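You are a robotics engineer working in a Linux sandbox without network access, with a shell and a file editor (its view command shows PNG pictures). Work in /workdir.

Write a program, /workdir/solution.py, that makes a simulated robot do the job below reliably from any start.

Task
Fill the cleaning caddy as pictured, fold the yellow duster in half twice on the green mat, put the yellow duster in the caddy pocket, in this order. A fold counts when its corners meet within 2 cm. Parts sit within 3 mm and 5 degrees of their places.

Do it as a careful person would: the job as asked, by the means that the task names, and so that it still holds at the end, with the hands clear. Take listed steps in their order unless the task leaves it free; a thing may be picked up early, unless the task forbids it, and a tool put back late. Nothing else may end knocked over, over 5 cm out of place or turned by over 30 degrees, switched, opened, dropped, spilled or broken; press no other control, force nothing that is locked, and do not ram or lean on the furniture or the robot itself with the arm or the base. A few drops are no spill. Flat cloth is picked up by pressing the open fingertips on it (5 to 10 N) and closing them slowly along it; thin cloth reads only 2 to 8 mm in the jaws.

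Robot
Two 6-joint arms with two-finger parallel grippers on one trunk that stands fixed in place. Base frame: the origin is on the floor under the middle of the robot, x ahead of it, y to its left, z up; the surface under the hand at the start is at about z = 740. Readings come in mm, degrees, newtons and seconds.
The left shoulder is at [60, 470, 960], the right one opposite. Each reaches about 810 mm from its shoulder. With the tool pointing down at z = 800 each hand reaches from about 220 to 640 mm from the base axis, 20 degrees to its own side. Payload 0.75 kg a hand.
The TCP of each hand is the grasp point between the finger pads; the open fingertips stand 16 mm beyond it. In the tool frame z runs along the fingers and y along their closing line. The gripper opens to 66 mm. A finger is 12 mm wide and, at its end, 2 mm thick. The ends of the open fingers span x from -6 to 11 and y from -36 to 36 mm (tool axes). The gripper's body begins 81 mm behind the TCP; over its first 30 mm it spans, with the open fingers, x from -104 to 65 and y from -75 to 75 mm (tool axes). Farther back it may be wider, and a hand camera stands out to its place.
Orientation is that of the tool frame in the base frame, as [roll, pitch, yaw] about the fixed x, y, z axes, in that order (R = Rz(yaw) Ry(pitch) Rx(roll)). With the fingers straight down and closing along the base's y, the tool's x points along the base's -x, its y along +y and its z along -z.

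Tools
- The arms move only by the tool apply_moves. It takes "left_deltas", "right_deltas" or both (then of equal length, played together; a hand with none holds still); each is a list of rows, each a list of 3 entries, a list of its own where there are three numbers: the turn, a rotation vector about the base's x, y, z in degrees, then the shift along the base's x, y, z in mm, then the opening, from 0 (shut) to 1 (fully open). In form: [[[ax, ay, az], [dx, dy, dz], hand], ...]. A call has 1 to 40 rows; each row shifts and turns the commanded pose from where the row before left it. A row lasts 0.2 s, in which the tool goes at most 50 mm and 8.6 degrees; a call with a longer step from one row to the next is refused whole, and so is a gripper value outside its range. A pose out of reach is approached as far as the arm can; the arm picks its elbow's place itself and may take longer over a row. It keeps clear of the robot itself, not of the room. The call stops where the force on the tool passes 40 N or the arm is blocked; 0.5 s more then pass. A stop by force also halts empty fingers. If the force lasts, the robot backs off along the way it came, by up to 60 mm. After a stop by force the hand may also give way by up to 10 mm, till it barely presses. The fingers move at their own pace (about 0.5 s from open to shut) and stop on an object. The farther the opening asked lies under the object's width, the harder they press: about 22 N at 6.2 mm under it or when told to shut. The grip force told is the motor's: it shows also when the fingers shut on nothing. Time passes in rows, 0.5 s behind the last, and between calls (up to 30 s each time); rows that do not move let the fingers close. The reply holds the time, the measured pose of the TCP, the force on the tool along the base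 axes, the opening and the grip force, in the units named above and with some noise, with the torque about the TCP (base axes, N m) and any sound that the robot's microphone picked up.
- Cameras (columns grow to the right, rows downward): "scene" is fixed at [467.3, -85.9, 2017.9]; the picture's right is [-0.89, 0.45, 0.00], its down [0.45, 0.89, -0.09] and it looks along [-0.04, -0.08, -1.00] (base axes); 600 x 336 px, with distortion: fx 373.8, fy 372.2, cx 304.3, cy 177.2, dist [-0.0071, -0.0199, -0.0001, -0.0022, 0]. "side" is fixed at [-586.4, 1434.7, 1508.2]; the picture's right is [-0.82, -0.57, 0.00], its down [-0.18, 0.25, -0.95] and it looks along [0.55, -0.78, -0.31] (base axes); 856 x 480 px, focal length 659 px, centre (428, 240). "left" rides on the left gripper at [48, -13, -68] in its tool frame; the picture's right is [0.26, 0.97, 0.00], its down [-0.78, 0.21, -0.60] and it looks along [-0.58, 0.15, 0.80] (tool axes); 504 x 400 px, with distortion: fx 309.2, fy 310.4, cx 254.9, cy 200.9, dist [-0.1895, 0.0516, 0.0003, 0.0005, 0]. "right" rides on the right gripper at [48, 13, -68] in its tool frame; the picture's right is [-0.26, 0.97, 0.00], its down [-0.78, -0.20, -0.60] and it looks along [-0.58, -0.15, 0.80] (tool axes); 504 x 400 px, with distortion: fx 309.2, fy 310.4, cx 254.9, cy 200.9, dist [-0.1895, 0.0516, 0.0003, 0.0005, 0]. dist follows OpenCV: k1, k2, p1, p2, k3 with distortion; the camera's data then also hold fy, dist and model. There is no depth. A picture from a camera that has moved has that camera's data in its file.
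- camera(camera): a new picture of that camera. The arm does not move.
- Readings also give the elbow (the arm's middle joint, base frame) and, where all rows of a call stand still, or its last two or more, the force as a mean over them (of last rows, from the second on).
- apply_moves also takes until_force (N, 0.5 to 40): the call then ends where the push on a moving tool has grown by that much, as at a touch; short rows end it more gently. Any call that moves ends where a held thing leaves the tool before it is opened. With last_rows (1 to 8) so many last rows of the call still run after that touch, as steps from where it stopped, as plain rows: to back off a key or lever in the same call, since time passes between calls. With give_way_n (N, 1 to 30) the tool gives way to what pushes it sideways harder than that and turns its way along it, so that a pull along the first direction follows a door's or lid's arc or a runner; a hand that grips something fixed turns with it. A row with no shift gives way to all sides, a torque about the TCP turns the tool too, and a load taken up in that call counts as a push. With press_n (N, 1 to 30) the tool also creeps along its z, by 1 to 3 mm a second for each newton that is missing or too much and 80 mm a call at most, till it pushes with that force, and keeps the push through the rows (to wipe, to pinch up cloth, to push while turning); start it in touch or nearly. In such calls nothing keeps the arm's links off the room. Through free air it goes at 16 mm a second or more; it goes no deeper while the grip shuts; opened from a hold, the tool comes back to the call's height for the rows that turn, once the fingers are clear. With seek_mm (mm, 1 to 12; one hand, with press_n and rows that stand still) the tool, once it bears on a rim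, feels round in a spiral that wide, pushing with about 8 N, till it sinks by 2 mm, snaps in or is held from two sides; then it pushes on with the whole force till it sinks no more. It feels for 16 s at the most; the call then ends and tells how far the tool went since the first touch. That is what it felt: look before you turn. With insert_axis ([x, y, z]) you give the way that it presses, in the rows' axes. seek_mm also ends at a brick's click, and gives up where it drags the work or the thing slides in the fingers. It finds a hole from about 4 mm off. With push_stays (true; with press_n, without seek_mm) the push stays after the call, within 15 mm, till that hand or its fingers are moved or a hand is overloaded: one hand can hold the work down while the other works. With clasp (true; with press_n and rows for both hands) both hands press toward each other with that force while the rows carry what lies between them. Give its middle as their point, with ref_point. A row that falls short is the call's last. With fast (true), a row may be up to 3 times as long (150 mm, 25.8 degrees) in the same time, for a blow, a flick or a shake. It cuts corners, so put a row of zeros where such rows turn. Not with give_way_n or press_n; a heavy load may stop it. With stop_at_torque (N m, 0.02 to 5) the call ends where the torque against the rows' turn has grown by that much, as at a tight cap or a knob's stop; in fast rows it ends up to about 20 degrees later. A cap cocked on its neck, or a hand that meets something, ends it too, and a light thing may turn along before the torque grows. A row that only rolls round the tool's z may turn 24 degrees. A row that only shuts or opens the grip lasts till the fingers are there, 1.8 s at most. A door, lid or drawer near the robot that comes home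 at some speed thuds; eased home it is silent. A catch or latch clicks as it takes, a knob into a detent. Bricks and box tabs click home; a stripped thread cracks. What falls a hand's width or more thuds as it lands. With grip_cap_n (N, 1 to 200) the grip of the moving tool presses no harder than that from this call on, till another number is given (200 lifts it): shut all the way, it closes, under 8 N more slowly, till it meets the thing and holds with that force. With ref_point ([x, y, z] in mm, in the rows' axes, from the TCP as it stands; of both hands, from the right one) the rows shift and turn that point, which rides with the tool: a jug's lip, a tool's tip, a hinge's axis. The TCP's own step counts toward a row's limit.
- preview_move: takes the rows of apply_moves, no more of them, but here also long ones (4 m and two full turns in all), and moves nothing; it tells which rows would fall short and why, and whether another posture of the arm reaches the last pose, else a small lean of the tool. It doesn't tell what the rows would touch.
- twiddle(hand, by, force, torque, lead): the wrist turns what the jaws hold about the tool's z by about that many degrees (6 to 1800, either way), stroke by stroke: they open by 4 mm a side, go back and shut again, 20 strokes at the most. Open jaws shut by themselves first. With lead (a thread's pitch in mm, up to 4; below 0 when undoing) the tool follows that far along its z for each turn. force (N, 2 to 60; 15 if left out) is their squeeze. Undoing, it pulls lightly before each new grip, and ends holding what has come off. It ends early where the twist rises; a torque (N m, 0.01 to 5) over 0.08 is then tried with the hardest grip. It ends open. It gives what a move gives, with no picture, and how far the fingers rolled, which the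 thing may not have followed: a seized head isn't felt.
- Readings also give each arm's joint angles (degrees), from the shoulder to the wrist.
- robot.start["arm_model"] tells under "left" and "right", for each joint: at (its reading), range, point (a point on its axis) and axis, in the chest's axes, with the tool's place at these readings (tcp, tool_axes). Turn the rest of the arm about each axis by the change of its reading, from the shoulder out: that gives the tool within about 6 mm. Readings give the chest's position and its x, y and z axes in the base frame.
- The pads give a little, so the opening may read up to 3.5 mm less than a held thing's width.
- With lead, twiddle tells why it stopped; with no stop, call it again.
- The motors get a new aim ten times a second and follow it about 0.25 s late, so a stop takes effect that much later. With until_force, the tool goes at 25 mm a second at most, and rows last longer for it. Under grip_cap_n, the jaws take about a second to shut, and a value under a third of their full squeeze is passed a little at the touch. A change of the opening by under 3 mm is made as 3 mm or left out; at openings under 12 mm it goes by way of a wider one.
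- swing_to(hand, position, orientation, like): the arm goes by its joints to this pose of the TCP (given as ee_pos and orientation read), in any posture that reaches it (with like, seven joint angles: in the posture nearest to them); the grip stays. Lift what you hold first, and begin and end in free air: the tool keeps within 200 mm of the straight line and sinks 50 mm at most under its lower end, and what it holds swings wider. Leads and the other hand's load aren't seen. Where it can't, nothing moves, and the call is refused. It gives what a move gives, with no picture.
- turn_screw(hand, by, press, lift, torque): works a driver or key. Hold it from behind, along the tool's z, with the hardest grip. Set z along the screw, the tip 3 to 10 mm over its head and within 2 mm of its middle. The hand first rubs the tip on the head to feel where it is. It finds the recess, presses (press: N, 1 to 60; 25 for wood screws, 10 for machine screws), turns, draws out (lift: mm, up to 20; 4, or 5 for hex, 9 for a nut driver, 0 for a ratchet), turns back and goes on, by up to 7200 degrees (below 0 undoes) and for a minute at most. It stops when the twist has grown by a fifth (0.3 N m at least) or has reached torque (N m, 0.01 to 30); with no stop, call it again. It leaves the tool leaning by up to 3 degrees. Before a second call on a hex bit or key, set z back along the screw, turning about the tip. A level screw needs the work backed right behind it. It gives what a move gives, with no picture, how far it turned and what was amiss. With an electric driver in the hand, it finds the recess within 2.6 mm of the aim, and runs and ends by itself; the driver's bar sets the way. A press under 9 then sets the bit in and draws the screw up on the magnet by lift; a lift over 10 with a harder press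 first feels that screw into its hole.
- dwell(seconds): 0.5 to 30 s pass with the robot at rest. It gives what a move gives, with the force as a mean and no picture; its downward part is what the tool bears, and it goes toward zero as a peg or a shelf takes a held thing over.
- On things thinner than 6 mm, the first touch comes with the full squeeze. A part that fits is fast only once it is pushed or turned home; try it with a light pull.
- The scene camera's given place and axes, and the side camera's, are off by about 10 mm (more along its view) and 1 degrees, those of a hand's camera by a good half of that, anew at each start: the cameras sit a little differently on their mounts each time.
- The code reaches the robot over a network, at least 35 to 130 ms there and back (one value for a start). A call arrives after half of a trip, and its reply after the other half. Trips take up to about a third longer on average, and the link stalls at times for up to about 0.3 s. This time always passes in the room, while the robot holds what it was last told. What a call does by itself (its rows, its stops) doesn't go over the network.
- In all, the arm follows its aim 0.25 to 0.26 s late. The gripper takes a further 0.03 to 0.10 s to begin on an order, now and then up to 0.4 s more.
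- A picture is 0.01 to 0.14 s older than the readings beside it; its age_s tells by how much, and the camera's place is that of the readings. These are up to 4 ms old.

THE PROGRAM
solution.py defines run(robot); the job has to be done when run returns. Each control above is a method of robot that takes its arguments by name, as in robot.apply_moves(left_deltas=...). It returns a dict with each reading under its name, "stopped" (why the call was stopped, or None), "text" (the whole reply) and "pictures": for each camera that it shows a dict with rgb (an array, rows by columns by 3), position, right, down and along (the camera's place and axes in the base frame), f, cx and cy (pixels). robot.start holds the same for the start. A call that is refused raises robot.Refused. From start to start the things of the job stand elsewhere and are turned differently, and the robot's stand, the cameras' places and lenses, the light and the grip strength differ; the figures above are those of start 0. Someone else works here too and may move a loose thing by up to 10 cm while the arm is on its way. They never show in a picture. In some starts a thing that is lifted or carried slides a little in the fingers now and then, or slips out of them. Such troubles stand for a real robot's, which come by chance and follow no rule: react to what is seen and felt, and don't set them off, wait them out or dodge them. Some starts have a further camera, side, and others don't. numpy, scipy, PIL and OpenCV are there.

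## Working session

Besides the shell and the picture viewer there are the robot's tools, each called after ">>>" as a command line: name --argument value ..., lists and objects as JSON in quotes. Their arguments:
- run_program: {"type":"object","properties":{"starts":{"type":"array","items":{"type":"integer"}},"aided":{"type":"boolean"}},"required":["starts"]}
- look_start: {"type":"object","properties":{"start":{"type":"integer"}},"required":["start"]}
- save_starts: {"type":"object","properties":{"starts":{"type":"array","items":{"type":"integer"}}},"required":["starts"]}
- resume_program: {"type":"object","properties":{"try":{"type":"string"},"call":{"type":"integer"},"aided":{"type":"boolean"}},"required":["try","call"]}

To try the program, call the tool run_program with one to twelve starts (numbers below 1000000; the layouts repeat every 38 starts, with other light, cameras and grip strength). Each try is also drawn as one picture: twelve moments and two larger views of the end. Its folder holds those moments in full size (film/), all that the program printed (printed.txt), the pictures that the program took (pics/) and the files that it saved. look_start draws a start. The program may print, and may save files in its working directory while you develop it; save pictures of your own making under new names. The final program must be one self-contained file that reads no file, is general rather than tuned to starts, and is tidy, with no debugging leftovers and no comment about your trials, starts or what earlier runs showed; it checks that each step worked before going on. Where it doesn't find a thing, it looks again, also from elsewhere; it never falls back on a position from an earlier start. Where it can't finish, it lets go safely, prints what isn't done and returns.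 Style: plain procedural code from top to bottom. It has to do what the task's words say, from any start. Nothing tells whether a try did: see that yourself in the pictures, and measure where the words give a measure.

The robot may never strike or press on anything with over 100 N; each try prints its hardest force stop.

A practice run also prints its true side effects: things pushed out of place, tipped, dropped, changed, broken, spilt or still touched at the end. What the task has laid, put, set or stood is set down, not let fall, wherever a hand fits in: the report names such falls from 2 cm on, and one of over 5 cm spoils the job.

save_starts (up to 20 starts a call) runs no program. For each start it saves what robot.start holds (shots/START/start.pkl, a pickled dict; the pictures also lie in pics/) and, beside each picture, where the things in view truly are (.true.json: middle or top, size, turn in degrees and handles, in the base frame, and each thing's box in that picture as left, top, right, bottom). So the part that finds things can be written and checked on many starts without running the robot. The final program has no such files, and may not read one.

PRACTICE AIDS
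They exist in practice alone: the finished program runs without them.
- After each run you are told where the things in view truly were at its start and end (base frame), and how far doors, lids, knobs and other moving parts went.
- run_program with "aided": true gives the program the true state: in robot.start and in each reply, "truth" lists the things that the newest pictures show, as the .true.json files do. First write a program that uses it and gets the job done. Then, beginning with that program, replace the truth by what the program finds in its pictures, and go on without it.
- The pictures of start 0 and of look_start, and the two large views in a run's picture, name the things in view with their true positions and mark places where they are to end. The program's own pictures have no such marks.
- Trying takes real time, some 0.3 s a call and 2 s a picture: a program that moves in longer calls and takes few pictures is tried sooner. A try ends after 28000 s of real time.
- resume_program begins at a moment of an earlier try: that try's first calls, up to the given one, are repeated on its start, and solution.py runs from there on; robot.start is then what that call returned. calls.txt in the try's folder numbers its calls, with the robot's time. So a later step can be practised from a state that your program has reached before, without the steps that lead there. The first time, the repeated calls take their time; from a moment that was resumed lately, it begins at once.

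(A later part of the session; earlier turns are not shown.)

>>> run_program --starts '[168,155,162,154,170,175,0,1,7,19,22,9]' --aided true

```text
start 168: the program ran to its end; ended at 183 s after 48 calls; force stops 0; side effects: none; picture: runs/051_start168/film.png
truly, at the start (base frame, mm): cleaning caddy middle [643.0, -500.0, 753.0], turned 93.0 degrees; contact spray can middle [596.0, 102.0, 792.0], turned -62.0 degrees; key polish bottle middle [652.0, 298.0, 788.0], turned 128.0 degrees; swab tube middle [688.0, 204.0, 782.0], turned -22.0 degrees; key brush middle [485.0, 140.0, 786.0], turned -177.0 degrees; head cleaner bottle middle [680.0, 138.0, 775.0], turned 133.0 degrees; fader grease pot middle [395.0, 326.0, 763.0], turned 31.0 degrees; dust blower middle [574.0, 210.0, 794.0], turned -172.0 degrees; cleaning cassette box middle [422.0, 219.0, 773.0], turned -88.0 degrees; screen wipes pack middle [417.0, 117.0, 770.0], turned 65.0 degrees; yellow duster middle [511.0, -136.0, 743.0], its own corners [[354.0, -2.0, 743.0], [376.0, -282.0, 744.0], [659.0, -265.0, 743.0], [637.0, 15.0, 743.0]], 100% lying open; green mat top [510.0, -135.0, 742.0], turned -90.0 degrees; caddy pocket top [716.0, -496.0, 746.0], turned 93.0 degrees; yellow patch plug middle [393.0, 584.0, 745.0], turned -177.0 degrees; yellow patch plug middle [437.0, 584.0, 745.0], turned -176.0 degrees; modular synth middle [540.0, 755.0, 772.0], turned -90.0 degrees
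truly, at the end (base frame, mm): cleaning caddy middle [643.0, -500.0, 753.0], turned 93.0 degrees; contact spray can middle [596.0, 102.0, 792.0], turned -62.0 degrees; key polish bottle middle [652.0, 298.0, 788.0], turned 128.0 degrees; swab tube middle [688.0, 204.0, 782.0], turned -22.0 degrees; key brush middle [485.0, 140.0, 786.0], turned -177.0 degrees; head cleaner bottle middle [680.0, 138.0, 775.0], turned 133.0 degrees; fader grease pot middle [395.0, 326.0, 763.0], turned 31.0 degrees; dust blower middle [574.0, 210.0, 794.0], turned -172.0 degrees; cleaning cassette box middle [422.0, 219.0, 773.0], turned -88.0 degrees; screen wipes pack middle [417.0, 117.0, 770.0], turned 65.0 degrees; yellow duster middle [733.0, -508.0, 752.0], its own corners [[795.0, -444.0, 753.0], [787.0, -433.0, 756.0], [788.0, -436.0, 751.0], [779.0, -449.0, 748.0]], 27% lying open; green mat top [510.0, -135.0, 742.0], turned -90.0 degrees; caddy pocket top [716.0, -496.0, 746.0], turned 93.0 degrees; yellow patch plug middle [393.0, 584.0, 745.0], turned -177.0 degrees; yellow patch plug middle [437.0, 584.0, 745.0], turned -176.0 degrees; yellow patch lead middle [415.0, 487.0, 742.0]

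start 155: the program ran to its end; ended at 177 s after 47 calls; force stops 0; side effects: none; picture: runs/051_start155/film.png
truly, at the start (base frame, mm): cleaning caddy middle [472.0, -455.0, 753.0], turned 103.0 degrees; contact spray can middle [559.0, 207.0, 792.0], turned -19.0 degrees; key polish bottle middle [347.0, 202.0, 788.0], turned 78.0 degrees; swab tube middle [651.0, 319.0, 782.0], turned 174.0 degrees; key brush middle [601.0, 141.0, 786.0], turned 38.0 degrees; head cleaner bottle middle [280.0, 218.0, 775.0], turned 117.0 degrees; fader grease pot middle [336.0, 336.0, 763.0], turned -179.0 degrees; dust blower middle [642.0, 230.0, 794.0], turned -72.0 degrees; cleaning cassette box middle [528.0, 308.0, 773.0], turned -57.0 degrees; screen wipes pack middle [411.0, 190.0, 770.0], turned -113.0 degrees; yellow duster middle [470.0, -66.0, 743.0], its own corners [[320.0, 75.0, 743.0], [328.0, -206.0, 744.0], [612.0, -202.0, 743.0], [603.0, 79.0, 743.0]], 100% lying open; green mat top [460.0, -85.0, 742.0], turned -90.0 degrees; caddy pocket top [543.0, -438.0, 746.0], turned 103.0 degrees; caddy leaflet middle [738.0, -78.0, 873.0], turned -91.0 degrees
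truly, at the end (base frame, mm): cleaning caddy middle [472.0, -455.0, 753.0], turned 103.0 degrees; contact spray can middle [559.0, 207.0, 792.0], turned -19.0 degrees; key polish bottle middle [347.0, 202.0, 788.0], turned 78.0 degrees; swab tube middle [651.0, 319.0, 782.0], turned 174.0 degrees; key brush middle [601.0, 141.0, 786.0], turned 38.0 degrees; head cleaner bottle middle [280.0, 218.0, 775.0], turned 117.0 degrees; fader grease pot middle [336.0, 336.0, 763.0], turned -179.0 degrees; dust blower middle [642.0, 230.0, 794.0], turned -72.0 degrees; cleaning cassette box middle [528.0, 308.0, 773.0], turned -57.0 degrees; screen wipes pack middle [411.0, 190.0, 770.0], turned -113.0 degrees; yellow duster middle [539.0, -434.0, 751.0], its own corners [[470.0, -370.0, 747.0], [465.0, -386.0, 754.0], [463.0, -386.0, 751.0], [472.0, -394.0, 747.0]], 28% lying open; green mat top [460.0, -85.0, 742.0], turned -90.0 degrees; caddy pocket top [543.0, -438.0, 746.0], turned 103.0 degrees; yellow patch plug middle [343.0, 634.0, 745.0], turned -177.0 degrees; yellow patch plug middle [387.0, 634.0, 745.0], turned -176.0 degrees; yellow patch lead middle [365.0, 537.0, 742.0]

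start 162: the program ran to its end; ended at 171 s after 54 calls; force stops 0; side effects: none; picture: runs/051_start162/film.png
truly, at the start (base frame, mm): cleaning caddy middle [443.0, -311.0, 753.0], turned -96.0 degrees; contact spray can middle [368.0, 250.0, 792.0], turned 6.0 degrees; key polish bottle middle [639.0, 492.0, 788.0], turned -37.0 degrees; swab tube middle [292.0, 253.0, 782.0], turned 145.0 degrees; key brush middle [758.0, 355.0, 786.0], turned -107.0 degrees; head cleaner bottle middle [435.0, 260.0, 775.0], turned 7.0 degrees; fader grease pot middle [651.0, 317.0, 763.0], turned -16.0 degrees; dust blower middle [539.0, 456.0, 794.0], turned 82.0 degrees; cleaning cassette box middle [513.0, 307.0, 773.0], turned -86.0 degrees; screen wipes pack middle [394.0, 375.0, 770.0], turned -65.0 degrees; yellow duster middle [479.0, 5.0, 743.0], its own corners [[324.0, 141.0, 743.0], [342.0, -139.0, 744.0], [625.0, -126.0, 743.0], [607.0, 154.0, 743.0]], 100% lying open; green mat top [460.0, 15.0, 742.0], turned -90.0 degrees; caddy pocket top [370.0, -304.0, 746.0], turned -96.0 degrees; yellow patch plug middle [343.0, 734.0, 745.0], turned -177.0 degrees; yellow patch plug middle [387.0, 734.0, 745.0], turned -176.0 degrees; yellow patch lead middle [365.0, 637.0, 742.0]
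truly, at the end (base frame, mm): cleaning caddy middle [443.0, -311.0, 753.0], turned -96.0 degrees; contact spray can middle [368.0, 250.0, 792.0], turned 6.0 degrees; key polish bottle middle [639.0, 492.0, 788.0], turned -37.0 degrees; swab tube middle [292.0, 253.0, 782.0], turned 145.0 degrees; key brush middle [758.0, 355.0, 786.0], turned -107.0 degrees; head cleaner bottle middle [435.0, 260.0, 775.0], turned 7.0 degrees; fader grease pot middle [651.0, 317.0, 763.0], turned -16.0 degrees; dust blower middle [539.0, 456.0, 794.0], turned 82.0 degrees; cleaning cassette box middle [513.0, 307.0, 773.0], turned -86.0 degrees; screen wipes pack middle [394.0, 375.0, 770.0], turned -65.0 degrees; yellow duster middle [372.0, -298.0, 751.0], its own corners [[327.0, -219.0, 748.0], [316.0, -234.0, 756.0], [310.0, -230.0, 753.0], [318.0, -240.0, 747.0]], 27% lying open; green mat top [460.0, 15.0, 742.0], turned -90.0 degrees; caddy pocket top [370.0, -304.0, 746.0], turned -96.0 degrees; yellow patch lead middle [365.0, 637.0, 742.0]; yellow patch plug middle [343.0, 734.0, 745.0], turned -177.0 degrees; yellow patch plug middle [387.0, 734.0, 745.0], turned -176.0 degrees

start 154: the program ran to its end; ended at 179 s after 48 calls; force stops 0; side effects: none; picture: runs/051_start154/film.png
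truly, at the start (base frame, mm): cleaning caddy middle [475.0, -413.0, 753.0], turned 97.0 degrees; contact spray can middle [777.0, 230.0, 792.0], turned 134.0 degrees; key polish bottle middle [531.0, 404.0, 788.0], turned -45.0 degrees; swab tube middle [747.0, 389.0, 782.0], turned 0.0 degrees; key brush middle [536.0, 268.0, 786.0], turned 174.0 degrees; head cleaner bottle middle [594.0, 229.0, 775.0], turned -6.0 degrees; fader grease pot middle [611.0, 324.0, 763.0], turned 71.0 degrees; dust blower middle [357.0, 399.0, 794.0], turned 70.0 degrees; cleaning cassette box middle [460.0, 236.0, 773.0], turned -110.0 degrees; screen wipes pack middle [439.0, 324.0, 770.0], turned 158.0 degrees; yellow duster middle [511.0, -36.0, 743.0], its own corners [[354.0, 98.0, 743.0], [376.0, -182.0, 744.0], [659.0, -165.0, 743.0], [637.0, 115.0, 743.0]], 100% lying open; green mat top [510.0, -35.0, 742.0], turned -90.0 degrees; caddy pocket top [548.0, -404.0, 746.0], turned 97.0 degrees; yellow patch plug middle [393.0, 684.0, 745.0], turned -177.0 degrees; yellow patch plug middle [437.0, 684.0, 745.0], turned -176.0 degrees; yellow patch lead middle [415.0, 587.0, 742.0]
truly, at the end (base frame, mm): cleaning caddy middle [475.0, -413.0, 753.0], turned 97.0 degrees; contact spray can middle [777.0, 230.0, 792.0], turned 134.0 degrees; key polish bottle middle [531.0, 404.0, 788.0], turned -45.0 degrees; swab tube middle [747.0, 389.0, 782.0], turned 0.0 degrees; key brush middle [536.0, 268.0, 786.0], turned 174.0 degrees; head cleaner bottle middle [594.0, 229.0, 775.0], turned -6.0 degrees; fader grease pot middle [611.0, 324.0, 763.0], turned 71.0 degrees; dust blower middle [357.0, 399.0, 794.0], turned 70.0 degrees; cleaning cassette box middle [460.0, 236.0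, 773.0], turned -110.0 degrees; screen wipes pack middle [439.0, 324.0, 770.0], turned 158.0 degrees; yellow duster middle [558.0, -404.0, 752.0], its own corners [[500.0, -340.0, 749.0], [504.0, -364.0, 756.0], [483.0, -346.0, 747.0], [499.0, -364.0, 747.0]], 28% lying open; green mat top [510.0, -35.0, 742.0], turned -90.0 degrees; caddy pocket top [548.0, -404.0, 746.0], turned 97.0 degrees; yellow patch plug middle [393.0, 684.0, 745.0], turned -177.0 degrees; yellow patch lead middle [415.0, 587.0, 742.0]; yellow patch plug middle [437.0, 684.0, 745.0], turned -176.0 degrees

start 170: the program ran to its end; ended at 172 s after 44 calls; force stops 0; side effects: none; picture: runs/051_start170/film.png
truly, at the start (base frame, mm): cleaning caddy middle [494.0, -403.0, 754.0], turned -173.0 degrees; contact spray can middle [699.0, 207.0, 792.0], turned -84.0 degrees; key polish bottle middle [694.0, 271.0, 788.0], turned -34.0 degrees; swab tube middle [631.0, 362.0, 782.0], turned -159.0 degrees; key brush middle [514.0, 349.0, 786.0], turned -107.0 degrees; head cleaner bottle middle [459.0, 350.0, 775.0], turned -42.0 degrees; fader grease pot middle [371.0, 222.0, 763.0], turned 136.0 degrees; dust blower middle [486.0, 217.0, 794.0], turned -28.0 degrees; cleaning cassette box middle [312.0, 327.0, 773.0], turned -48.0 degrees; screen wipes pack middle [600.0, 292.0, 770.0], turned 99.0 degrees; yellow duster middle [461.0, -36.0, 743.0], its own corners [[304.0, 98.0, 743.0], [326.0, -182.0, 744.0], [609.0, -165.0, 743.0], [587.0, 115.0, 743.0]], 100% lying open; green mat top [460.0, -35.0, 742.0], turned -90.0 degrees; caddy pocket top [485.0, -330.0, 747.0], turned -173.0 degrees; caddy leaflet middle [745.0, -44.0, 873.0], turned -91.0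 degrees; orange patch lead middle [455.0, 512.0, 742.0]; purple patch lead middle [545.0, 512.0, 742.0]
truly, at the end (base frame, mm): cleaning caddy middle [494.0, -403.0, 754.0], turned -173.0 degrees; contact spray can middle [699.0, 207.0, 792.0], turned -84.0 degrees; key polish bottle middle [694.0, 271.0, 788.0], turned -34.0 degrees; swab tube middle [631.0, 362.0, 782.0], turned -159.0 degrees; key brush middle [514.0, 349.0, 786.0], turned -107.0 degrees; head cleaner bottle middle [459.0, 350.0, 775.0], turned -42.0 degrees; fader grease pot middle [371.0, 222.0, 763.0], turned 136.0 degrees; dust blower middle [486.0, 217.0, 794.0], turned -28.0 degrees; cleaning cassette box middle [312.0, 327.0, 773.0], turned -48.0 degrees; screen wipes pack middle [600.0, 292.0, 770.0], turned 99.0 degrees; yellow duster middle [486.0, -332.0, 753.0], its own corners [[424.0, -263.0, 749.0], [417.0, -280.0, 756.0], [415.0, -279.0, 753.0], [421.0, -288.0, 749.0]], 27% lying open; green mat top [460.0, -35.0, 742.0], turned -90.0 degrees; caddy pocket top [485.0, -330.0, 747.0], turned -173.0 degrees; yellow patch plug middle [343.0, 684.0, 745.0], turned -177.0 degrees; yellow patch lead middle [365.0, 587.0, 742.0]; yellow patch plug middle [387.0, 684.0, 745.0], turned -176.0 degrees

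start 175: the program ran to its end; ended at 175 s after 49 calls; force stops 0; side effects: none; picture: runs/051_start175/film.png
truly, at the start (base frame, mm): cleaning caddy middle [445.0, -397.0, 753.0], turned -88.0 degrees; contact spray can middle [428.0, 225.0, 792.0], turned -55.0 degrees; key polish bottle middle [324.0, 210.0, 788.0], turned 58.0 degrees; swab tube middle [487.0, 259.0, 782.0], turned 95.0 degrees; key brush middle [703.0, 208.0, 786.0], turned 179.0 degrees; head cleaner bottle middle [582.0, 425.0, 775.0], turned -60.0 degrees; fader grease pot middle [584.0, 343.0, 763.0], turned -160.0 degrees; dust blower middle [583.0, 219.0, 794.0], turned -102.0 degrees; cleaning cassette box middle [376.0, 317.0, 773.0], turned -55.0 degrees; screen wipes pack middle [254.0, 311.0, 770.0], turned -109.0 degrees; yellow duster middle [406.0, -12.0, 743.0], its own corners [[254.0, 127.0, 743.0], [266.0, -154.0, 744.0], [550.0, -146.0, 743.0], [537.0, 135.0, 743.0]], 100% lying open; green mat top [410.0, -35.0, 742.0], turned -90.0 degrees; caddy pocket top [371.0, -400.0, 746.0], turned -88.0 degrees; caddy leaflet middle [694.0, -47.0, 873.0], turned -91.0 degrees; orange patch lead middle [405.0, 512.0, 742.0]
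truly, at the end (base frame, mm): cleaning caddy middle [445.0, -397.0, 753.0], turned -88.0 degrees; contact spray can middle [428.0, 225.0, 792.0], turned -55.0 degrees; key polish bottle middle [324.0, 210.0, 788.0], turned 58.0 degrees; swab tube middle [487.0, 259.0, 782.0], turned 95.0 degrees; key brush middle [703.0, 208.0, 786.0], turned 179.0 degrees; head cleaner bottle middle [582.0, 425.0, 775.0], turned -60.0 degrees; fader grease pot middle [584.0, 343.0, 763.0], turned -160.0 degrees; dust blower middle [583.0, 219.0, 794.0], turned -102.0 degrees; cleaning cassette box middle [376.0, 317.0, 773.0], turned -55.0 degrees; screen wipes pack middle [254.0, 311.0, 770.0], turned -109.0 degrees; yellow duster middle [362.0, -384.0, 750.0], its own corners [[294.0, -319.0, 747.0], [292.0, -332.0, 759.0], [286.0, -335.0, 757.0], [297.0, -332.0, 748.0]], 27% lying open; green mat top [410.0, -35.0, 742.0], turned -90.0 degrees; caddy pocket top [371.0, -400.0, 746.0], turned -88.0 degrees; yellow patch lead middle [315.0, 587.0, 742.0]; orange patch plug middle [383.0, 609.0, 745.0], turned -177.0 degrees; orange patch lead middle [405.0, 512.0, 742.0]

start 0: the program ran to its end; ended at 177 s after 47 calls; force stops 0; side effects: none; picture: runs/051_start0/film.png
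truly, at the start (base frame, mm): cleaning caddy middle [496.0, -529.0, 753.0], turned -92.0 degrees; contact spray can middle [306.0, 272.0, 792.0], turned -56.0 degrees; key polish bottle middle [548.0, 134.0, 788.0], turned 142.0 degrees; swab tube middle [579.0, 216.0, 782.0], turned -48.0 degrees; key brush middle [475.0, 73.0, 786.0], turned -59.0 degrees; head cleaner bottle middle [617.0, 140.0, 775.0], turned -5.0 degrees; fader grease pot middle [309.0, 60.0, 763.0], turned -157.0 degrees; dust blower middle [489.0, 254.0, 794.0], turned -165.0 degrees; cleaning cassette box middle [459.0, 160.0, 773.0], turned -109.0 degrees; screen wipes pack middle [415.0, 66.0, 770.0], turned -98.0 degrees; yellow duster middle [414.0, -217.0, 743.0], its own corners [[252.0, -90.0, 743.0], [285.0, -369.0, 744.0], [567.0, -340.0, 743.0], [534.0, -61.0, 743.0]], 100% lying open; green mat top [410.0, -185.0, 742.0], turned -90.0 degrees; caddy pocket top [423.0, -527.0, 746.0], turned -92.0 degrees; modular synth middle [440.0, 705.0, 772.0], turned -90.0 degrees; yellow patch plug middle [337.0, 534.0, 745.0], turned -176.0 degrees; yellow patch plug middle [293.0, 534.0, 745.0], turned -177.0 degrees
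truly, at the end (base frame, mm): cleaning caddy middle [496.0, -529.0, 753.0], turned -92.0 degrees; contact spray can middle [306.0, 272.0, 792.0], turned -56.0 degrees; key polish bottle middle [548.0, 134.0, 788.0], turned 142.0 degrees; swab tube middle [579.0, 216.0, 782.0], turned -48.0 degrees; key brush middle [475.0, 73.0, 786.0], turned -59.0 degrees; head cleaner bottle middle [617.0, 140.0, 775.0], turned -5.0 degrees; fader grease pot middle [309.0, 60.0, 763.0], turned -157.0 degrees; dust blower middle [489.0, 254.0, 794.0], turned -165.0 degrees; cleaning cassette box middle [459.0, 160.0, 773.0], turned -109.0 degrees; screen wipes pack middle [411.0, 67.0, 770.0], turned -101.0 degrees; yellow duster middle [416.0, -520.0, 751.0], its own corners [[354.0, -450.0, 747.0], [358.0, -460.0, 757.0], [348.0, -458.0, 754.0], [352.0, -464.0, 748.0]], 28% lying open; green mat top [410.0, -185.0, 742.0], turned -90.0 degrees; caddy pocket top [423.0, -527.0, 746.0], turned -92.0 degrees; yellow patch plug middle [293.0, 534.0, 745.0], turned -177.0 degrees; yellow patch plug middle [337.0, 534.0, 745.0], turned -176.0 degrees; modular synth middle [440.0, 705.0, 772.0], turned -90.0 degrees

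start 1: the program ran to its end; ended at 214 s after 65 calls; force stops 0; side effects: none; picture: runs/051_start1/film.png
truly, at the start (base frame, mm): cleaning caddy middle [454.0, -427.0, 753.0], turned 91.0 degrees; contact spray can middle [535.0, 214.0, 792.0], turned -46.0 degrees; key polish bottle middle [466.0, 107.0, 788.0], turned 100.0 degrees; swab tube middle [693.0, 181.0, 782.0], turned 66.0 degrees; key brush middle [515.0, 309.0, 786.0], turned 68.0 degrees; head cleaner bottle middle [622.0, 248.0, 775.0], turned 74.0 degrees; fader grease pot middle [319.0, 132.0, 763.0], turned -145.0 degrees; dust blower middle [622.0, 160.0, 794.0], turned 43.0 degrees; cleaning cassette box middle [337.0, 254.0, 773.0], turned -65.0 degrees; screen wipes pack middle [390.0, 117.0, 770.0], turned 102.0 degrees; yellow duster middle [461.0, -136.0, 743.0], its own corners [[304.0, -2.0, 743.0], [326.0, -282.0, 744.0], [609.0, -265.0, 743.0], [587.0, 15.0, 743.0]], 100% lying open; green mat top [460.0, -135.0, 742.0], turned -90.0 degrees; caddy pocket top [527.0, -427.0, 746.0], turned 91.0 degrees; yellow patch plug middle [387.0, 584.0, 745.0], turned -176.0 degrees; yellow patch plug middle [343.0, 584.0, 745.0], turned -177.0 degrees; modular synth middle [490.0, 755.0, 772.0], turned -90.0 degrees
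truly, at the end (base frame, mm): cleaning caddy middle [454.0, -427.0, 753.0], turned 91.0 degrees; contact spray can middle [535.0, 214.0, 792.0], turned -46.0 degrees; key polish bottle middle [466.0, 107.0, 788.0], turned 100.0 degrees; swab tube middle [693.0, 181.0, 782.0], turned 66.0 degrees; key brush middle [515.0, 309.0, 786.0], turned 68.0 degrees; head cleaner bottle middle [622.0, 248.0, 775.0], turned 74.0 degrees; fader grease pot middle [319.0, 132.0, 763.0], turned -145.0 degrees; dust blower middle [622.0, 160.0, 794.0], turned 43.0 degrees; cleaning cassette box middle [337.0, 254.0, 773.0], turned -65.0 degrees; screen wipes pack middle [390.0, 117.0, 770.0], turned 102.0 degrees; yellow duster middle [542.0, -429.0, 752.0], its own corners [[480.0, -363.0, 748.0], [478.0, -373.0, 756.0], [469.0, -376.0, 752.0], [478.0, -392.0, 747.0]], 27% lying open; green mat top [460.0, -135.0, 742.0], turned -90.0 degrees; caddy pocket top [527.0, -427.0, 746.0], turned 91.0 degrees; yellow patch plug middle [343.0, 584.0, 745.0], turned -177.0 degrees; yellow patch plug middle [387.0, 584.0, 745.0], turned -176.0 degrees; yellow patch lead middle [365.0, 487.0, 742.0]
Mishap: the duster's lowest layer was not caught

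start 7: the program ran to its end; ended at 170 s after 44 calls; force stops 0; side effects: none; picture: runs/051_start7/film.png
truly, at the start (base frame, mm): cleaning caddy middle [473.0, -357.0, 753.0], turned -84.0 degrees; contact spray can middle [543.0, 362.0, 792.0], turned 81.0 degrees; key polish bottle middle [475.0, 301.0, 788.0], turned -53.0 degrees; swab tube middle [368.0, 369.0, 782.0], turned -47.0 degrees; key brush middle [684.0, 293.0, 786.0], turned 179.0 degrees; head cleaner bottle middle [593.0, 316.0, 775.0], turned 91.0 degrees; fader grease pot middle [294.0, 228.0, 763.0], turned -141.0 degrees; dust blower middle [317.0, 438.0, 794.0], turned -31.0 degrees; cleaning cassette box middle [452.0, 413.0, 773.0], turned -81.0 degrees; screen wipes pack middle [392.0, 285.0, 770.0], turned 8.0 degrees; yellow duster middle [481.0, 5.0, 743.0], its own corners [[325.0, 140.0, 743.0], [345.0, -140.0, 744.0], [628.0, -125.0, 743.0], [608.0, 155.0, 743.0]], 100% lying open; green mat top [460.0, 15.0, 742.0], turned -90.0 degrees; caddy pocket top [400.0, -365.0, 746.0], turned -84.0 degrees
truly, at the end (base frame, mm): cleaning caddy middle [473.0, -357.0, 753.0], turned -84.0 degrees; contact spray can middle [543.0, 362.0, 792.0], turned 81.0 degrees; key polish bottle middle [475.0, 301.0, 788.0], turned -53.0 degrees; swab tube middle [368.0, 369.0, 782.0], turned -47.0 degrees; key brush middle [684.0, 293.0, 786.0], turned 179.0 degrees; head cleaner bottle middle [593.0, 316.0, 775.0], turned 91.0 degrees; fader grease pot middle [294.0, 228.0, 763.0], turned -141.0 degrees; dust blower middle [317.0, 438.0, 794.0], turned -31.0 degrees; cleaning cassette box middle [452.0, 413.0, 773.0], turned -81.0 degrees; screen wipes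 pack middle [392.0, 285.0, 770.0], turned 8.0 degrees; yellow duster middle [407.0, -362.0, 752.0], its own corners [[343.0, -301.0, 747.0], [330.0, -306.0, 762.0], [330.0, -313.0, 750.0], [336.0, -324.0, 747.0]], 27% lying open; green mat top [460.0, 15.0, 742.0], turned -90.0 degrees; caddy pocket top [400.0, -365.0, 746.0], turned -84.0 degrees; yellow patch lead middle [365.0, 637.0, 742.0]; yellow patch plug middle [343.0, 734.0, 745.0], turned -177.0 degrees; yellow patch plug middle [387.0, 734.0, 745.0], turned -176.0 degrees

start 19: the program ran to its end; ended at 181 s after 50 calls; force stops 0; side effects: none; picture: runs/051_start19/film.png
truly, at the start (base frame, mm): cleaning caddy middle [528.0, -528.0, 753.0], turned -82.0 degrees; contact spray can middle [281.0, 149.0, 792.0], turned 72.0 degrees; key polish bottle middle [514.0, 255.0, 788.0], turned 165.0 degrees; swab tube middle [446.0, 125.0, 782.0], turned 69.0 degrees; key brush middle [517.0, 108.0, 786.0], turned 135.0 degrees; head cleaner bottle middle [569.0, 129.0, 775.0], turned 9.0 degrees; fader grease pot middle [626.0, 246.0, 763.0], turned -4.0 degrees; dust blower middle [378.0, 120.0, 794.0], turned -99.0 degrees; cleaning cassette box middle [456.0, 211.0, 773.0], turned -86.0 degrees; screen wipes pack middle [404.0, 190.0, 770.0], turned -125.0 degrees; yellow duster middle [454.0, -145.0, 743.0], its own corners [[304.0, -3.0, 743.0], [311.0, -284.0, 744.0], [595.0, -282.0, 743.0], [588.0, -1.0, 743.0]], 100% lying open; green mat top [460.0, -135.0, 742.0], turned -90.0 degrees; caddy pocket top [455.0, -538.0, 746.0], turned -82.0 degrees; yellow patch plug middle [387.0, 584.0, 745.0], turned -176.0 degrees; yellow patch plug middle [343.0, 584.0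, 745.0], turned -177.0 degrees; modular synth middle [490.0, 755.0, 772.0], turned -90.0 degrees
truly, at the end (base frame, mm): cleaning caddy middle [528.0, -528.0, 753.0], turned -82.0 degrees; contact spray can middle [281.0, 149.0, 792.0], turned 72.0 degrees; key polish bottle middle [514.0, 255.0, 788.0], turned 165.0 degrees; swab tube middle [446.0, 125.0, 782.0], turned 69.0 degrees; key brush middle [517.0, 108.0, 786.0], turned 135.0 degrees; head cleaner bottle middle [569.0, 129.0, 775.0], turned 9.0 degrees; fader grease pot middle [626.0, 246.0, 763.0], turned -4.0 degrees; dust blower middle [378.0, 120.0, 794.0], turned -99.0 degrees; cleaning cassette box middle [456.0, 211.0, 773.0], turned -86.0 degrees; screen wipes pack middle [404.0, 190.0, 770.0], turned -125.0 degrees; yellow duster middle [460.0, -534.0, 751.0], its own corners [[397.0, -469.0, 750.0], [391.0, -482.0, 763.0], [382.0, -484.0, 758.0], [390.0, -492.0, 747.0]], 27% lying open; green mat top [460.0, -135.0, 742.0], turned -90.0 degrees; caddy pocket top [455.0, -538.0, 746.0], turned -82.0 degrees; yellow patch plug middle [343.0, 584.0, 745.0], turned -177.0 degrees; yellow patch plug middle [387.0, 584.0, 745.0], turned -176.0 degrees; yellow patch lead middle [365.0, 487.0, 742.0]

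start 22: the program ran to its end; ended at 179 s after 47 calls; force stops 0; side effects: none; picture: runs/051_start22/film.png
truly, at the start (base frame, mm): cleaning caddy middle [495.0, -355.0, 753.0], turned -76.0 degrees; contact spray can middle [596.0, 337.0, 792.0], turned 48.0 degrees; key polish bottle middle [492.0, 408.0, 788.0], turned -14.0 degrees; swab tube middle [599.0, 433.0, 782.0], turned 35.0 degrees; key brush middle [703.0, 279.0, 786.0], turned 42.0 degrees; head cleaner bottle middle [428.0, 326.0, 775.0], turned -176.0 degrees; fader grease pot middle [308.0, 259.0, 763.0], turned -23.0 degrees; dust blower middle [685.0, 468.0, 794.0], turned 156.0 degrees; cleaning cassette box middle [297.0, 394.0, 773.0], turned -74.0 degrees; screen wipes pack middle [517.0, 243.0, 770.0], turned -168.0 degrees; yellow duster middle [448.0, 44.0, 743.0], its own corners [[297.0, 185.0, 743.0], [307.0, -96.0, 744.0], [590.0, -92.0, 743.0], [581.0, 189.0, 743.0]], 100% lying open; green mat top [460.0, 15.0, 742.0], turned -90.0 degrees; caddy pocket top [423.0, -374.0, 746.0], turned -76.0 degrees; yellow patch plug middle [343.0, 734.0, 745.0], turned -177.0 degrees; yellow patch plug middle [387.0, 734.0, 745.0], turned -176.0 degrees; yellow patch lead middle [365.0, 637.0, 742.0]
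truly, at the end (base frame, mm): cleaning caddy middle [495.0, -355.0, 753.0], turned -76.0 degrees; contact spray can middle [596.0, 337.0, 792.0], turned 48.0 degrees; key polish bottle middle [492.0, 408.0, 788.0], turned -14.0 degrees; swab tube middle [599.0, 433.0, 782.0], turned 35.0 degrees; key brush middle [703.0, 279.0, 786.0], turned 42.0 degrees; head cleaner bottle middle [428.0, 326.0, 775.0], turned -176.0 degrees; fader grease pot middle [308.0, 259.0, 763.0], turned -23.0 degrees; dust blower middle [685.0, 468.0, 794.0], turned 156.0 degrees; cleaning cassette box middle [297.0, 394.0, 773.0], turned -74.0 degrees; screen wipes pack middle [517.0, 243.0, 770.0], turned -168.0 degrees; yellow duster middle [428.0, -364.0, 751.0], its own corners [[356.0, -308.0, 747.0], [350.0, -320.0, 758.0], [347.0, -319.0, 756.0], [359.0, -329.0, 747.0]], 28% lying open; green mat top [460.0, 15.0, 742.0], turned -90.0 degrees; caddy pocket top [423.0, -374.0, 746.0], turned -76.0 degrees; yellow patch lead middle [365.0, 637.0, 742.0]; yellow patch plug middle [343.0, 734.0, 745.0], turned -177.0 degrees; yellow patch plug middle [387.0, 734.0, 745.0], turned -176.0 degrees

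start 9: the program ran to its end; ended at 183 s after 53 calls; force stops 0; side effects: none; picture: runs/051_start9/film.png
truly, at the start (base frame, mm): cleaning caddy middle [548.0, -442.0, 753.0], turned 100.0 degrees; contact spray can middle [321.0, 179.0, 792.0], turned 97.0 degrees; key polish bottle middle [556.0, 334.0, 788.0], turned 69.0 degrees; swab tube middle [721.0, 346.0, 782.0], turned -73.0 degrees; key brush middle [720.0, 283.0, 786.0], turned -155.0 degrees; head cleaner bottle middle [601.0, 258.0, 775.0], turned 149.0 degrees; fader grease pot middle [306.0, 303.0, 763.0], turned 7.0 degrees; dust blower middle [519.0, 171.0, 794.0], turned -111.0 degrees; cleaning cassette box middle [453.0, 266.0, 773.0], turned -44.0 degrees; screen wipes pack middle [298.0, 122.0, 771.0], turned -138.0 degrees; yellow duster middle [438.0, -76.0, 743.0], its own corners [[281.0, 58.0, 743.0], [303.0, -223.0, 744.0], [587.0, -204.0, 743.0], [564.0, 76.0, 743.0]], 100% lying open; green mat top [460.0, -85.0, 742.0], turned -90.0 degrees; caddy pocket top [621.0, -429.0, 746.0], turned 100.0 degrees; yellow patch plug middle [343.0, 634.0, 745.0], turned -177.0 degrees; yellow patch plug middle [387.0, 634.0, 745.0], turned -176.0 degrees; modular synth middle [490.0, 805.0, 772.0], turned -90.0 degrees
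truly, at the end (base frame, mm): cleaning caddy middle [548.0, -442.0, 753.0], turned 100.0 degrees; contact spray can middle [321.0, 179.0, 792.0], turned 97.0 degrees; key polish bottle middle [556.0, 334.0, 788.0], turned 69.0 degrees; swab tube middle [721.0, 346.0, 782.0], turned -73.0 degrees; key brush middle [720.0, 283.0, 786.0], turned -155.0 degrees; head cleaner bottle middle [601.0, 258.0, 775.0], turned 149.0 degrees; fader grease pot middle [306.0, 303.0, 763.0], turned 7.0 degrees; dust blower middle [519.0, 171.0, 794.0], turned -111.0 degrees; cleaning cassette box middle [453.0, 266.0, 773.0], turned -44.0 degrees; screen wipes pack middle [298.0, 122.0, 771.0], turned -138.0 degrees; yellow duster middle [631.0, -436.0, 752.0], its own corners [[565.0, -382.0, 747.0], [559.0, -381.0, 750.0], [555.0, -382.0, 747.0], [570.0, -397.0, 748.0]], 28% lying open; green mat top [460.0, -85.0, 742.0], turned -90.0 degrees; caddy pocket top [621.0, -429.0, 746.0], turned 100.0 degrees; yellow patch plug middle [343.0, 634.0, 745.0], turned -177.0 degrees; yellow patch plug middle [387.0, 634.0, 745.0], turned -176.0 degrees; yellow patch lead middle [365.0, 537.0, 742.0]
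```

```bash
cd /workdir; ./t_l.sh 051 | sed 's/gaps [0-9.]* [0-9.]*;R1/R1/; s/stopped in row[^;]*;/;/g; s/under [0-9]* [0-9]* //g' | cut -c1-330; cat t_l.sh
```

```text
7: cfg 0;R1 [ 1 -3] [-8 -4];edge 4.5;gaps 5.1 2.0;R [ 9 13 7] [-7 -2 -5] z750 max 14;gaps 5.1;[ 81. 120. 79. 77.];R3 [11 15 14] [-21 -10 -3] z762 max 24
168: cfg 0;R1 [ 6 -2] [-5 -1];edge 3.0;gaps 3.6 2.0;R [ 9 14 8] [-8 -1 -4] z749 max 14;gaps 5.0;[ 82. 112. 78. 77.];R3 [-3 9 12] [-16 -6 -7] z756 max 20
170: cfg 0;R1 [ 4 -4] [-6 -3];edge 3.0;gaps 5.5 3.4;R [ 8 12 7] [-6 -2 -4] z749 max 13;gaps 4.8;[83. 95. 80. 78.];R3 [ 5 11 9] [-25 -15 -16] z756 max 25
19: cfg 1;R1 [ 5 -3] [-5 -3];edge 1.0;gaps 3.0 1.9;R [ 6 10 2] [-5 1 -2] z749 max 11;pinch stopped ; the commanded pose is now the measured one;gaps 4.6;[ 77. 105. 81. 74.];R3 [10 17 8] [-22 -13 -12] z763 max 24
155: cfg 1;R1 [ 8 -1] [-2 -2];edge -3.5;gaps 6.9 5.0;R [ 3 10 3] [-4 -1 -2] z749 max 10;gaps 6.6;[ 84. 107. 81. 80.];R3 [ 2 10 8] [-24 -15 -15] z754 max 24
175: cfg 1;R1 [ 7 -1] [-3 -2];edge -1.5;gaps 5.9 2.3;R [4 9 1] [-5 -8 -6] z749 max 12;gaps 4.6;[ 79. 116. 101. 87.];R3 [-1 10 4] [-13 -15 -13] z759 max 20
0: cfg 2;R1 [11 -3] [-3 -1];edge -1.0;gaps 6.1 4.6;R [ 3 10 4] [-7 -3 -6] z749 max 11;gaps 4.2;[ 77. 102. 82. 73.];R3 [ 2 6 -4] [-14 -8 -10] z757 max 15
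22: cfg 2;R1 [ 3 -4] [-3 -3];edge 0.0;gaps 6.1 3.4;R [ 6 11 5] [-8 -1 -5] z749 max 11;gaps 4.8;[ 82. 109. 84. 76.];R3 [ 2 11 9] [-21 -8 -10] z758 max 21
162: cfg 2;R1 [ 3 -2] [-3 -4];edge 1.0;gaps 2.8 1.8;R [ 9 13 8] [-7 -1 -5] z749 max 13;gaps 4.4;[77. 94. 81. 75.];R3 [ 7 16 9] [-22 -13 -16] z756 max 23
1: cfg 3;R1 [ 5 -5] [-2 -5];edge 0.5;gaps 3.4 2.5;R [ 8 12 3] [-8 -4 -5] z749 max 13;pinch stopped ; the commanded pose is now the measured one;gaps 7.0;[ 3. 93. 77. 74.];TROUBLE the duster's lowest layer was not caught;R [2 8 4] [-16 -6 -4] z750 max 16;gaps 5.9;[78. 95. 83. 74.];R3 [ 5 12 3] [-29 -12 -10] z756 max 29;
9: cfg 3;R1 [ 5 -4] [-5 -4];edge -1.0;gaps 3.2 1.9;R [ 6 10 4] [-5 1 -2] z749 max 11;pinch stopped ; the commanded pose is now the measured one;gaps 4.8;[78. 83. 76. 74.];R3 [-3 10 6] [-16 2 2] z750 max 21
154: cfg 3;R1 [ 2 -3] [-6 -2];edge 3.0;gaps 4.6 2.0;R [ 6 14 7] [-1 0 -2] z749 max 14;gaps 4.0;[78. 84. 73. 76.];R3 [ 3 18 -2] [-24 -4 -24] z756 max 29
#!/bin/bash
# t_l.sh RUN : one line per start
for d in $(ls -d runs/$1_* | sort -t t -k3 -n); do echo "${d#*start}: $(grep -h "cfg\|edge\|under\|\] R \[\|\] R[0-9]\|TROUBLE\|stroke\|Error\|gaps\|stopped" $d/say.txt | cut -d' ' -f3- | uniq | tr -s ' ' | tr '\n' ';')"; done | sed 's/;R \[[^;]*overhang -\?[0-9]\?[0-9];$//' | sed 's/ overhang [0-9-]*//g' | sort -t' ' -k3,3 -s
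```

```bash
cd /workdir && cat t_c.py; python3 t_c.py 051 170 162 155 0 | cut -c1-200
```

```text
from dev import *
for s in sys.argv[2:]:
    L=pickle.load(open(f'runs/{sys.argv[1]}_start{s}/log.pkl','rb')); print(s)
    for e in L:
        if e['tag']=='yellow duster 3':
            D=[t for t in e['reply'].get('truth',[]) if t['name']=='yellow duster']
            if not D: continue
            b=pickle.loads(e['state']); note_readings(b,e['reply']) if 'right_ee_pos' in e['reply'] else 0
            T=np.array(D[0]['own_corners'],float); c=np.array(D[0]['centre'])
            F=rot_z(heading(T.mean(0)-c)+45); X=((T-T[0])@F*[1,-1,1])[[3,2,1]]
            print('  ',e['n'],e['call'][:5],list(e['reply'].get('pictures',{})),'tip',tip_of(b,'right').round(),'gap',b['right']['gap'],'c0z',T[0,2],*X.T.round().astype(int))
170
   32 apply [] tip [315. -94. 785.] gap 54.8 c0z 743.0 [ 8 12  7] [-6 -2 -4] [1 3 6]
   33 apply [] tip [314. -94. 751.] gap 54.8 c0z 743.0 [ 8 12  7] [-6 -2 -4] [1 3 6]
   34 camer ['scene'] tip [314. -94. 751.] gap 54.8 c0z 743.0 [ 8 12  7] [-6 -2 -4] [1 3 6]
   35 apply [] tip [ 335. -104.  744.] gap 4.8 c0z 754.0 [4 5 8] [-7 -8 -6] [-5 -4 12]
   36 apply [] tip [ 362. -118.  815.] gap 4.6 c0z 825.0 [5 6 7] [-7 -8 -8] [-5 -3 12]
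   37 camer ['right'] tip [ 362. -118.  815.] gap 4.6 c0z 825.0 [5 6 7] [-7 -8 -8] [-5 -3 12]
   38 apply [] tip [ 567. -385.  952.] gap 4.6 c0z 962.0 [0 1 2] [ -8  -9 -10] [-5 -4 12]
   39 apply [] tip [ 570. -389.  952.] gap 4.6 c0z 962.0 [-1 -1  0] [ -9 -10 -11] [-5 -3 13]
   40 apply [] tip [ 455. -301.  790.] gap 4.6 c0z 798.0 [ 4  6 11] [-9 -9 -4] [-4 -3 11]
   41 apply [] tip [ 436. -285.  791.] gap 66.0 c0z 749.0 [ 5 11  9] [-25 -15 -16] [0 4 7]
   42 apply [] tip [ 435. -285.  860.] gap 66.0 c0z 749.0 [ 5 11  9] [-25 -15 -16] [0 4 7]
   43 apply [] tip [ 268. -619. 1004.] gap 66.0 c0z 749.0 [ 5 11  9] [-25 -15 -16] [0 4 7]
   44 camer ['scene'] tip [ 268. -619. 1004.] gap 66.0 c0z 749.0 [ 5 11  9] [-25 -15 -16] [0 4 7]
162
   40 apply [] tip [320. -60. 786.] gap 54.8 c0z 743.0 [ 9 13  8] [-7 -1 -5] [1 2 6]
   41 apply [] tip [321. -57. 754.] gap 54.8 c0z 743.0 [ 9 13  8] [-7 -1 -5] [1 2 6]
   42 camer ['scene'] tip [321. -57. 754.] gap 54.8 c0z 743.0 [ 9 13  8] [-7 -1 -5] [1 2 6]
   43 apply [] tip [320. -61. 747.] gap 54.8 c0z 743.0 [ 9 13  8] [-7 -1 -5] [1 2 6]
   44 apply [] tip [321. -60. 749.] gap 54.8 c0z 743.0 [ 9 13  8] [-7 -1 -5] [1 2 6]
   45 apply [] tip [341. -69. 744.] gap 4.4 c0z 748.0 [ 6  8 11] [-6 -7 -6] [-2  4 17]
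   46 apply [] tip [367. -86. 815.] gap 4.2 c0z 819.0 [6 8 9] [-5 -6 -7] [-3  4 17]
   47 camer ['right'] tip [367. -86. 815.] gap 4.2 c0z 819.0 [6 8 9] [-5 -6 -7] [-2  4 17]
   48 apply [] tip [ 436. -392.  951.] gap 4.2 c0z 956.0 [ 8 10 11] [2 2 3] [-3  4 16]
   49 apply [] tip [ 435. -392.  951.] gap 4.2 c0z 956.0 [ 7 10 11] [3 3 4] [-3  4 16]
   50 apply [] tip [ 345. -276.  772.] gap 4.2 c0z 778.0 [7 7 2] [ -4  -9 -14] [-3  2 13]
   51 apply [] tip [ 331. -258.  771.] gap 66.0 c0z 748.0 [ 7 16  9] [-22 -13 -16] [-1  5  8]
   52 apply [] tip [ 330. -257.  841.] gap 66.0 c0z 748.0 [ 7 16  9] [-22 -13 -16] [-1  5  8]
   53 apply [] tip [ 266. -618. 1003.] gap 66.0 c0z 748.0 [ 7 16  9] [-22 -13 -16] [-1  5  8]
   54 camer ['scene'] tip [ 266. -618. 1003.] gap 66.0 c0z 748.0 [ 7 16  9] [-22 -13 -16] [-1  5  8]
155
   34 apply [] tip [308. -95. 786.] gap 55.1 c0z 743.0 [ 3 10  3] [-4 -1 -2] [0 3 6]
   35 apply [] tip [310. -97. 752.] gap 55.1 c0z 743.0 [ 3 10  3] [-4 -1 -2] [0 3 6]
   36 camer ['scene'] tip [310. -97. 752.] gap 55.1 c0z 743.0 [ 3 10  3] [-4 -1 -2] [0 3 6]
   37 apply [] tip [309. -97. 749.] gap 55.1 c0z 743.0 [ 3 10  3] [-4 -1 -2] [0 3 6]
   38 apply [] tip [ 330. -106.  744.] gap 6.6 c0z 751.0 [ 2  5 11] [-5 -7 -3] [-2 -2 23]
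   39 apply [] tip [ 356. -120.  817.] gap 6.3 c0z 826.0 [2 5 8] [-5 -7 -8] [-4 -3 23]
   40 camer ['right'] tip [ 356. -120.  817.] gap 6.3 c0z 826.0 [2 5 8] [-5 -7 -8] [-4 -3 23]
   41 apply [] tip [ 586. -429.  944.] gap 6.3 c0z 953.0 [0 2 6] [-5 -7 -8] [-4 -3 23]
   42 apply [] tip [ 628. -493.  951.] gap 6.3 c0z 960.0 [ 1  2 10] [-5 -8 -7] [-4 -4 21]
   43 apply [] tip [ 508. -419.  788.] gap 6.3 c0z 798.0 [ 4  6 -3] [ -3  -5 -15] [-6 -3 19]
   44 apply [] tip [ 486. -406.  788.] gap 66.0 c0z 747.0 [ 2 10  8] [-24 -15 -15] [0 4 7]
   45 apply [] tip [ 486. -406.  858.] gap 66.0 c0z 747.0 [ 2 10  8] [-24 -15 -15] [0 4 7]
   46 apply [] tip [ 269. -618. 1004.] gap 66.0 c0z 747.0 [ 2 10  8] [-24 -15 -15] [0 4 7]
   47 camer ['scene'] tip [ 269. -618. 1004.] gap 66.0 c0z 747.0 [ 2 10  8] [-24 -15 -15] [0 4 7]
0
   32 apply [] tip [ 286. -101.  786.] gap 55.1 c0z 743.0 [ 3 10  4] [-7 -3 -6] [1 3 6]
   33 apply [] tip [288. -94. 753.] gap 55.1 c0z 743.0 [ 3 10  4] [-7 -3 -6] [1 3 6]
   34 camer ['scene'] tip [288. -94. 753.] gap 55.1 c0z 743.0 [ 3 10  4] [-7 -3 -6] [1 3 6]
   35 apply [] tip [ 287. -100.  750.] gap 55.1 c0z 743.0 [ 3 10  4] [-7 -3 -6] [1 3 6]
   36 apply [] tip [ 285. -101.  748.] gap 55.1 c0z 743.0 [ 3 10  4] [-7 -3 -6] [1 3 6]
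   37 apply [] tip [284. -98. 748.] gap 55.1 c0z 743.0 [ 3 10  4] [-7 -3 -6] [1 3 6]
   38 apply [] tip [ 307. -108.  745.] gap 4.2 c0z 750.0 [5 7 9] [-6 -6  0] [-4  5 24]
   39 apply [] tip [ 333. -124.  814.] gap 4.2 c0z 819.0 [6 8 7] [-5 -6 -3] [-4  5 25]
   40 camer ['right'] tip [ 333. -124.  814.] gap 4.2 c0z 819.0 [6 8 7] [-5 -6 -3] [-4  5 25]
   41 apply [] tip [ 463. -479.  940.] gap 4.2 c0z 947.0 [5 7 6] [-6 -8 -4] [-4  5 25]
   42 apply [] tip [ 491. -602.  950.] gap 4.2 c0z 957.0 [5 6 6] [-6 -8 -4] [-3  6 26]
   43 apply [] tip [ 392. -495.  773.] gap 4.2 c0z 780.0 [ 8  6 -4] [ -3  -9 -14] [-4  3 21]
   44 apply [] tip [ 377. -480.  773.] gap 66.1 c0z 747.0 [ 2  6 -4] [-14  -8 -10] [ 1  7 10]
   45 apply [] tip [ 376. -480.  843.] gap 66.1 c0z 747.0 [ 2  6 -4] [-14  -8 -10] [ 1  7 10]
   46 apply [] tip [ 268. -619. 1003.] gap 66.1 c0z 747.0 [ 2  6 -4] [-14  -8 -10] [ 1  7 10]
   47 camer ['scene'] tip [ 268. -619. 1003.] gap 66.1 c0z 747.0 [ 2  6 -4] [-14  -8 -10] [ 1  7 10]
```

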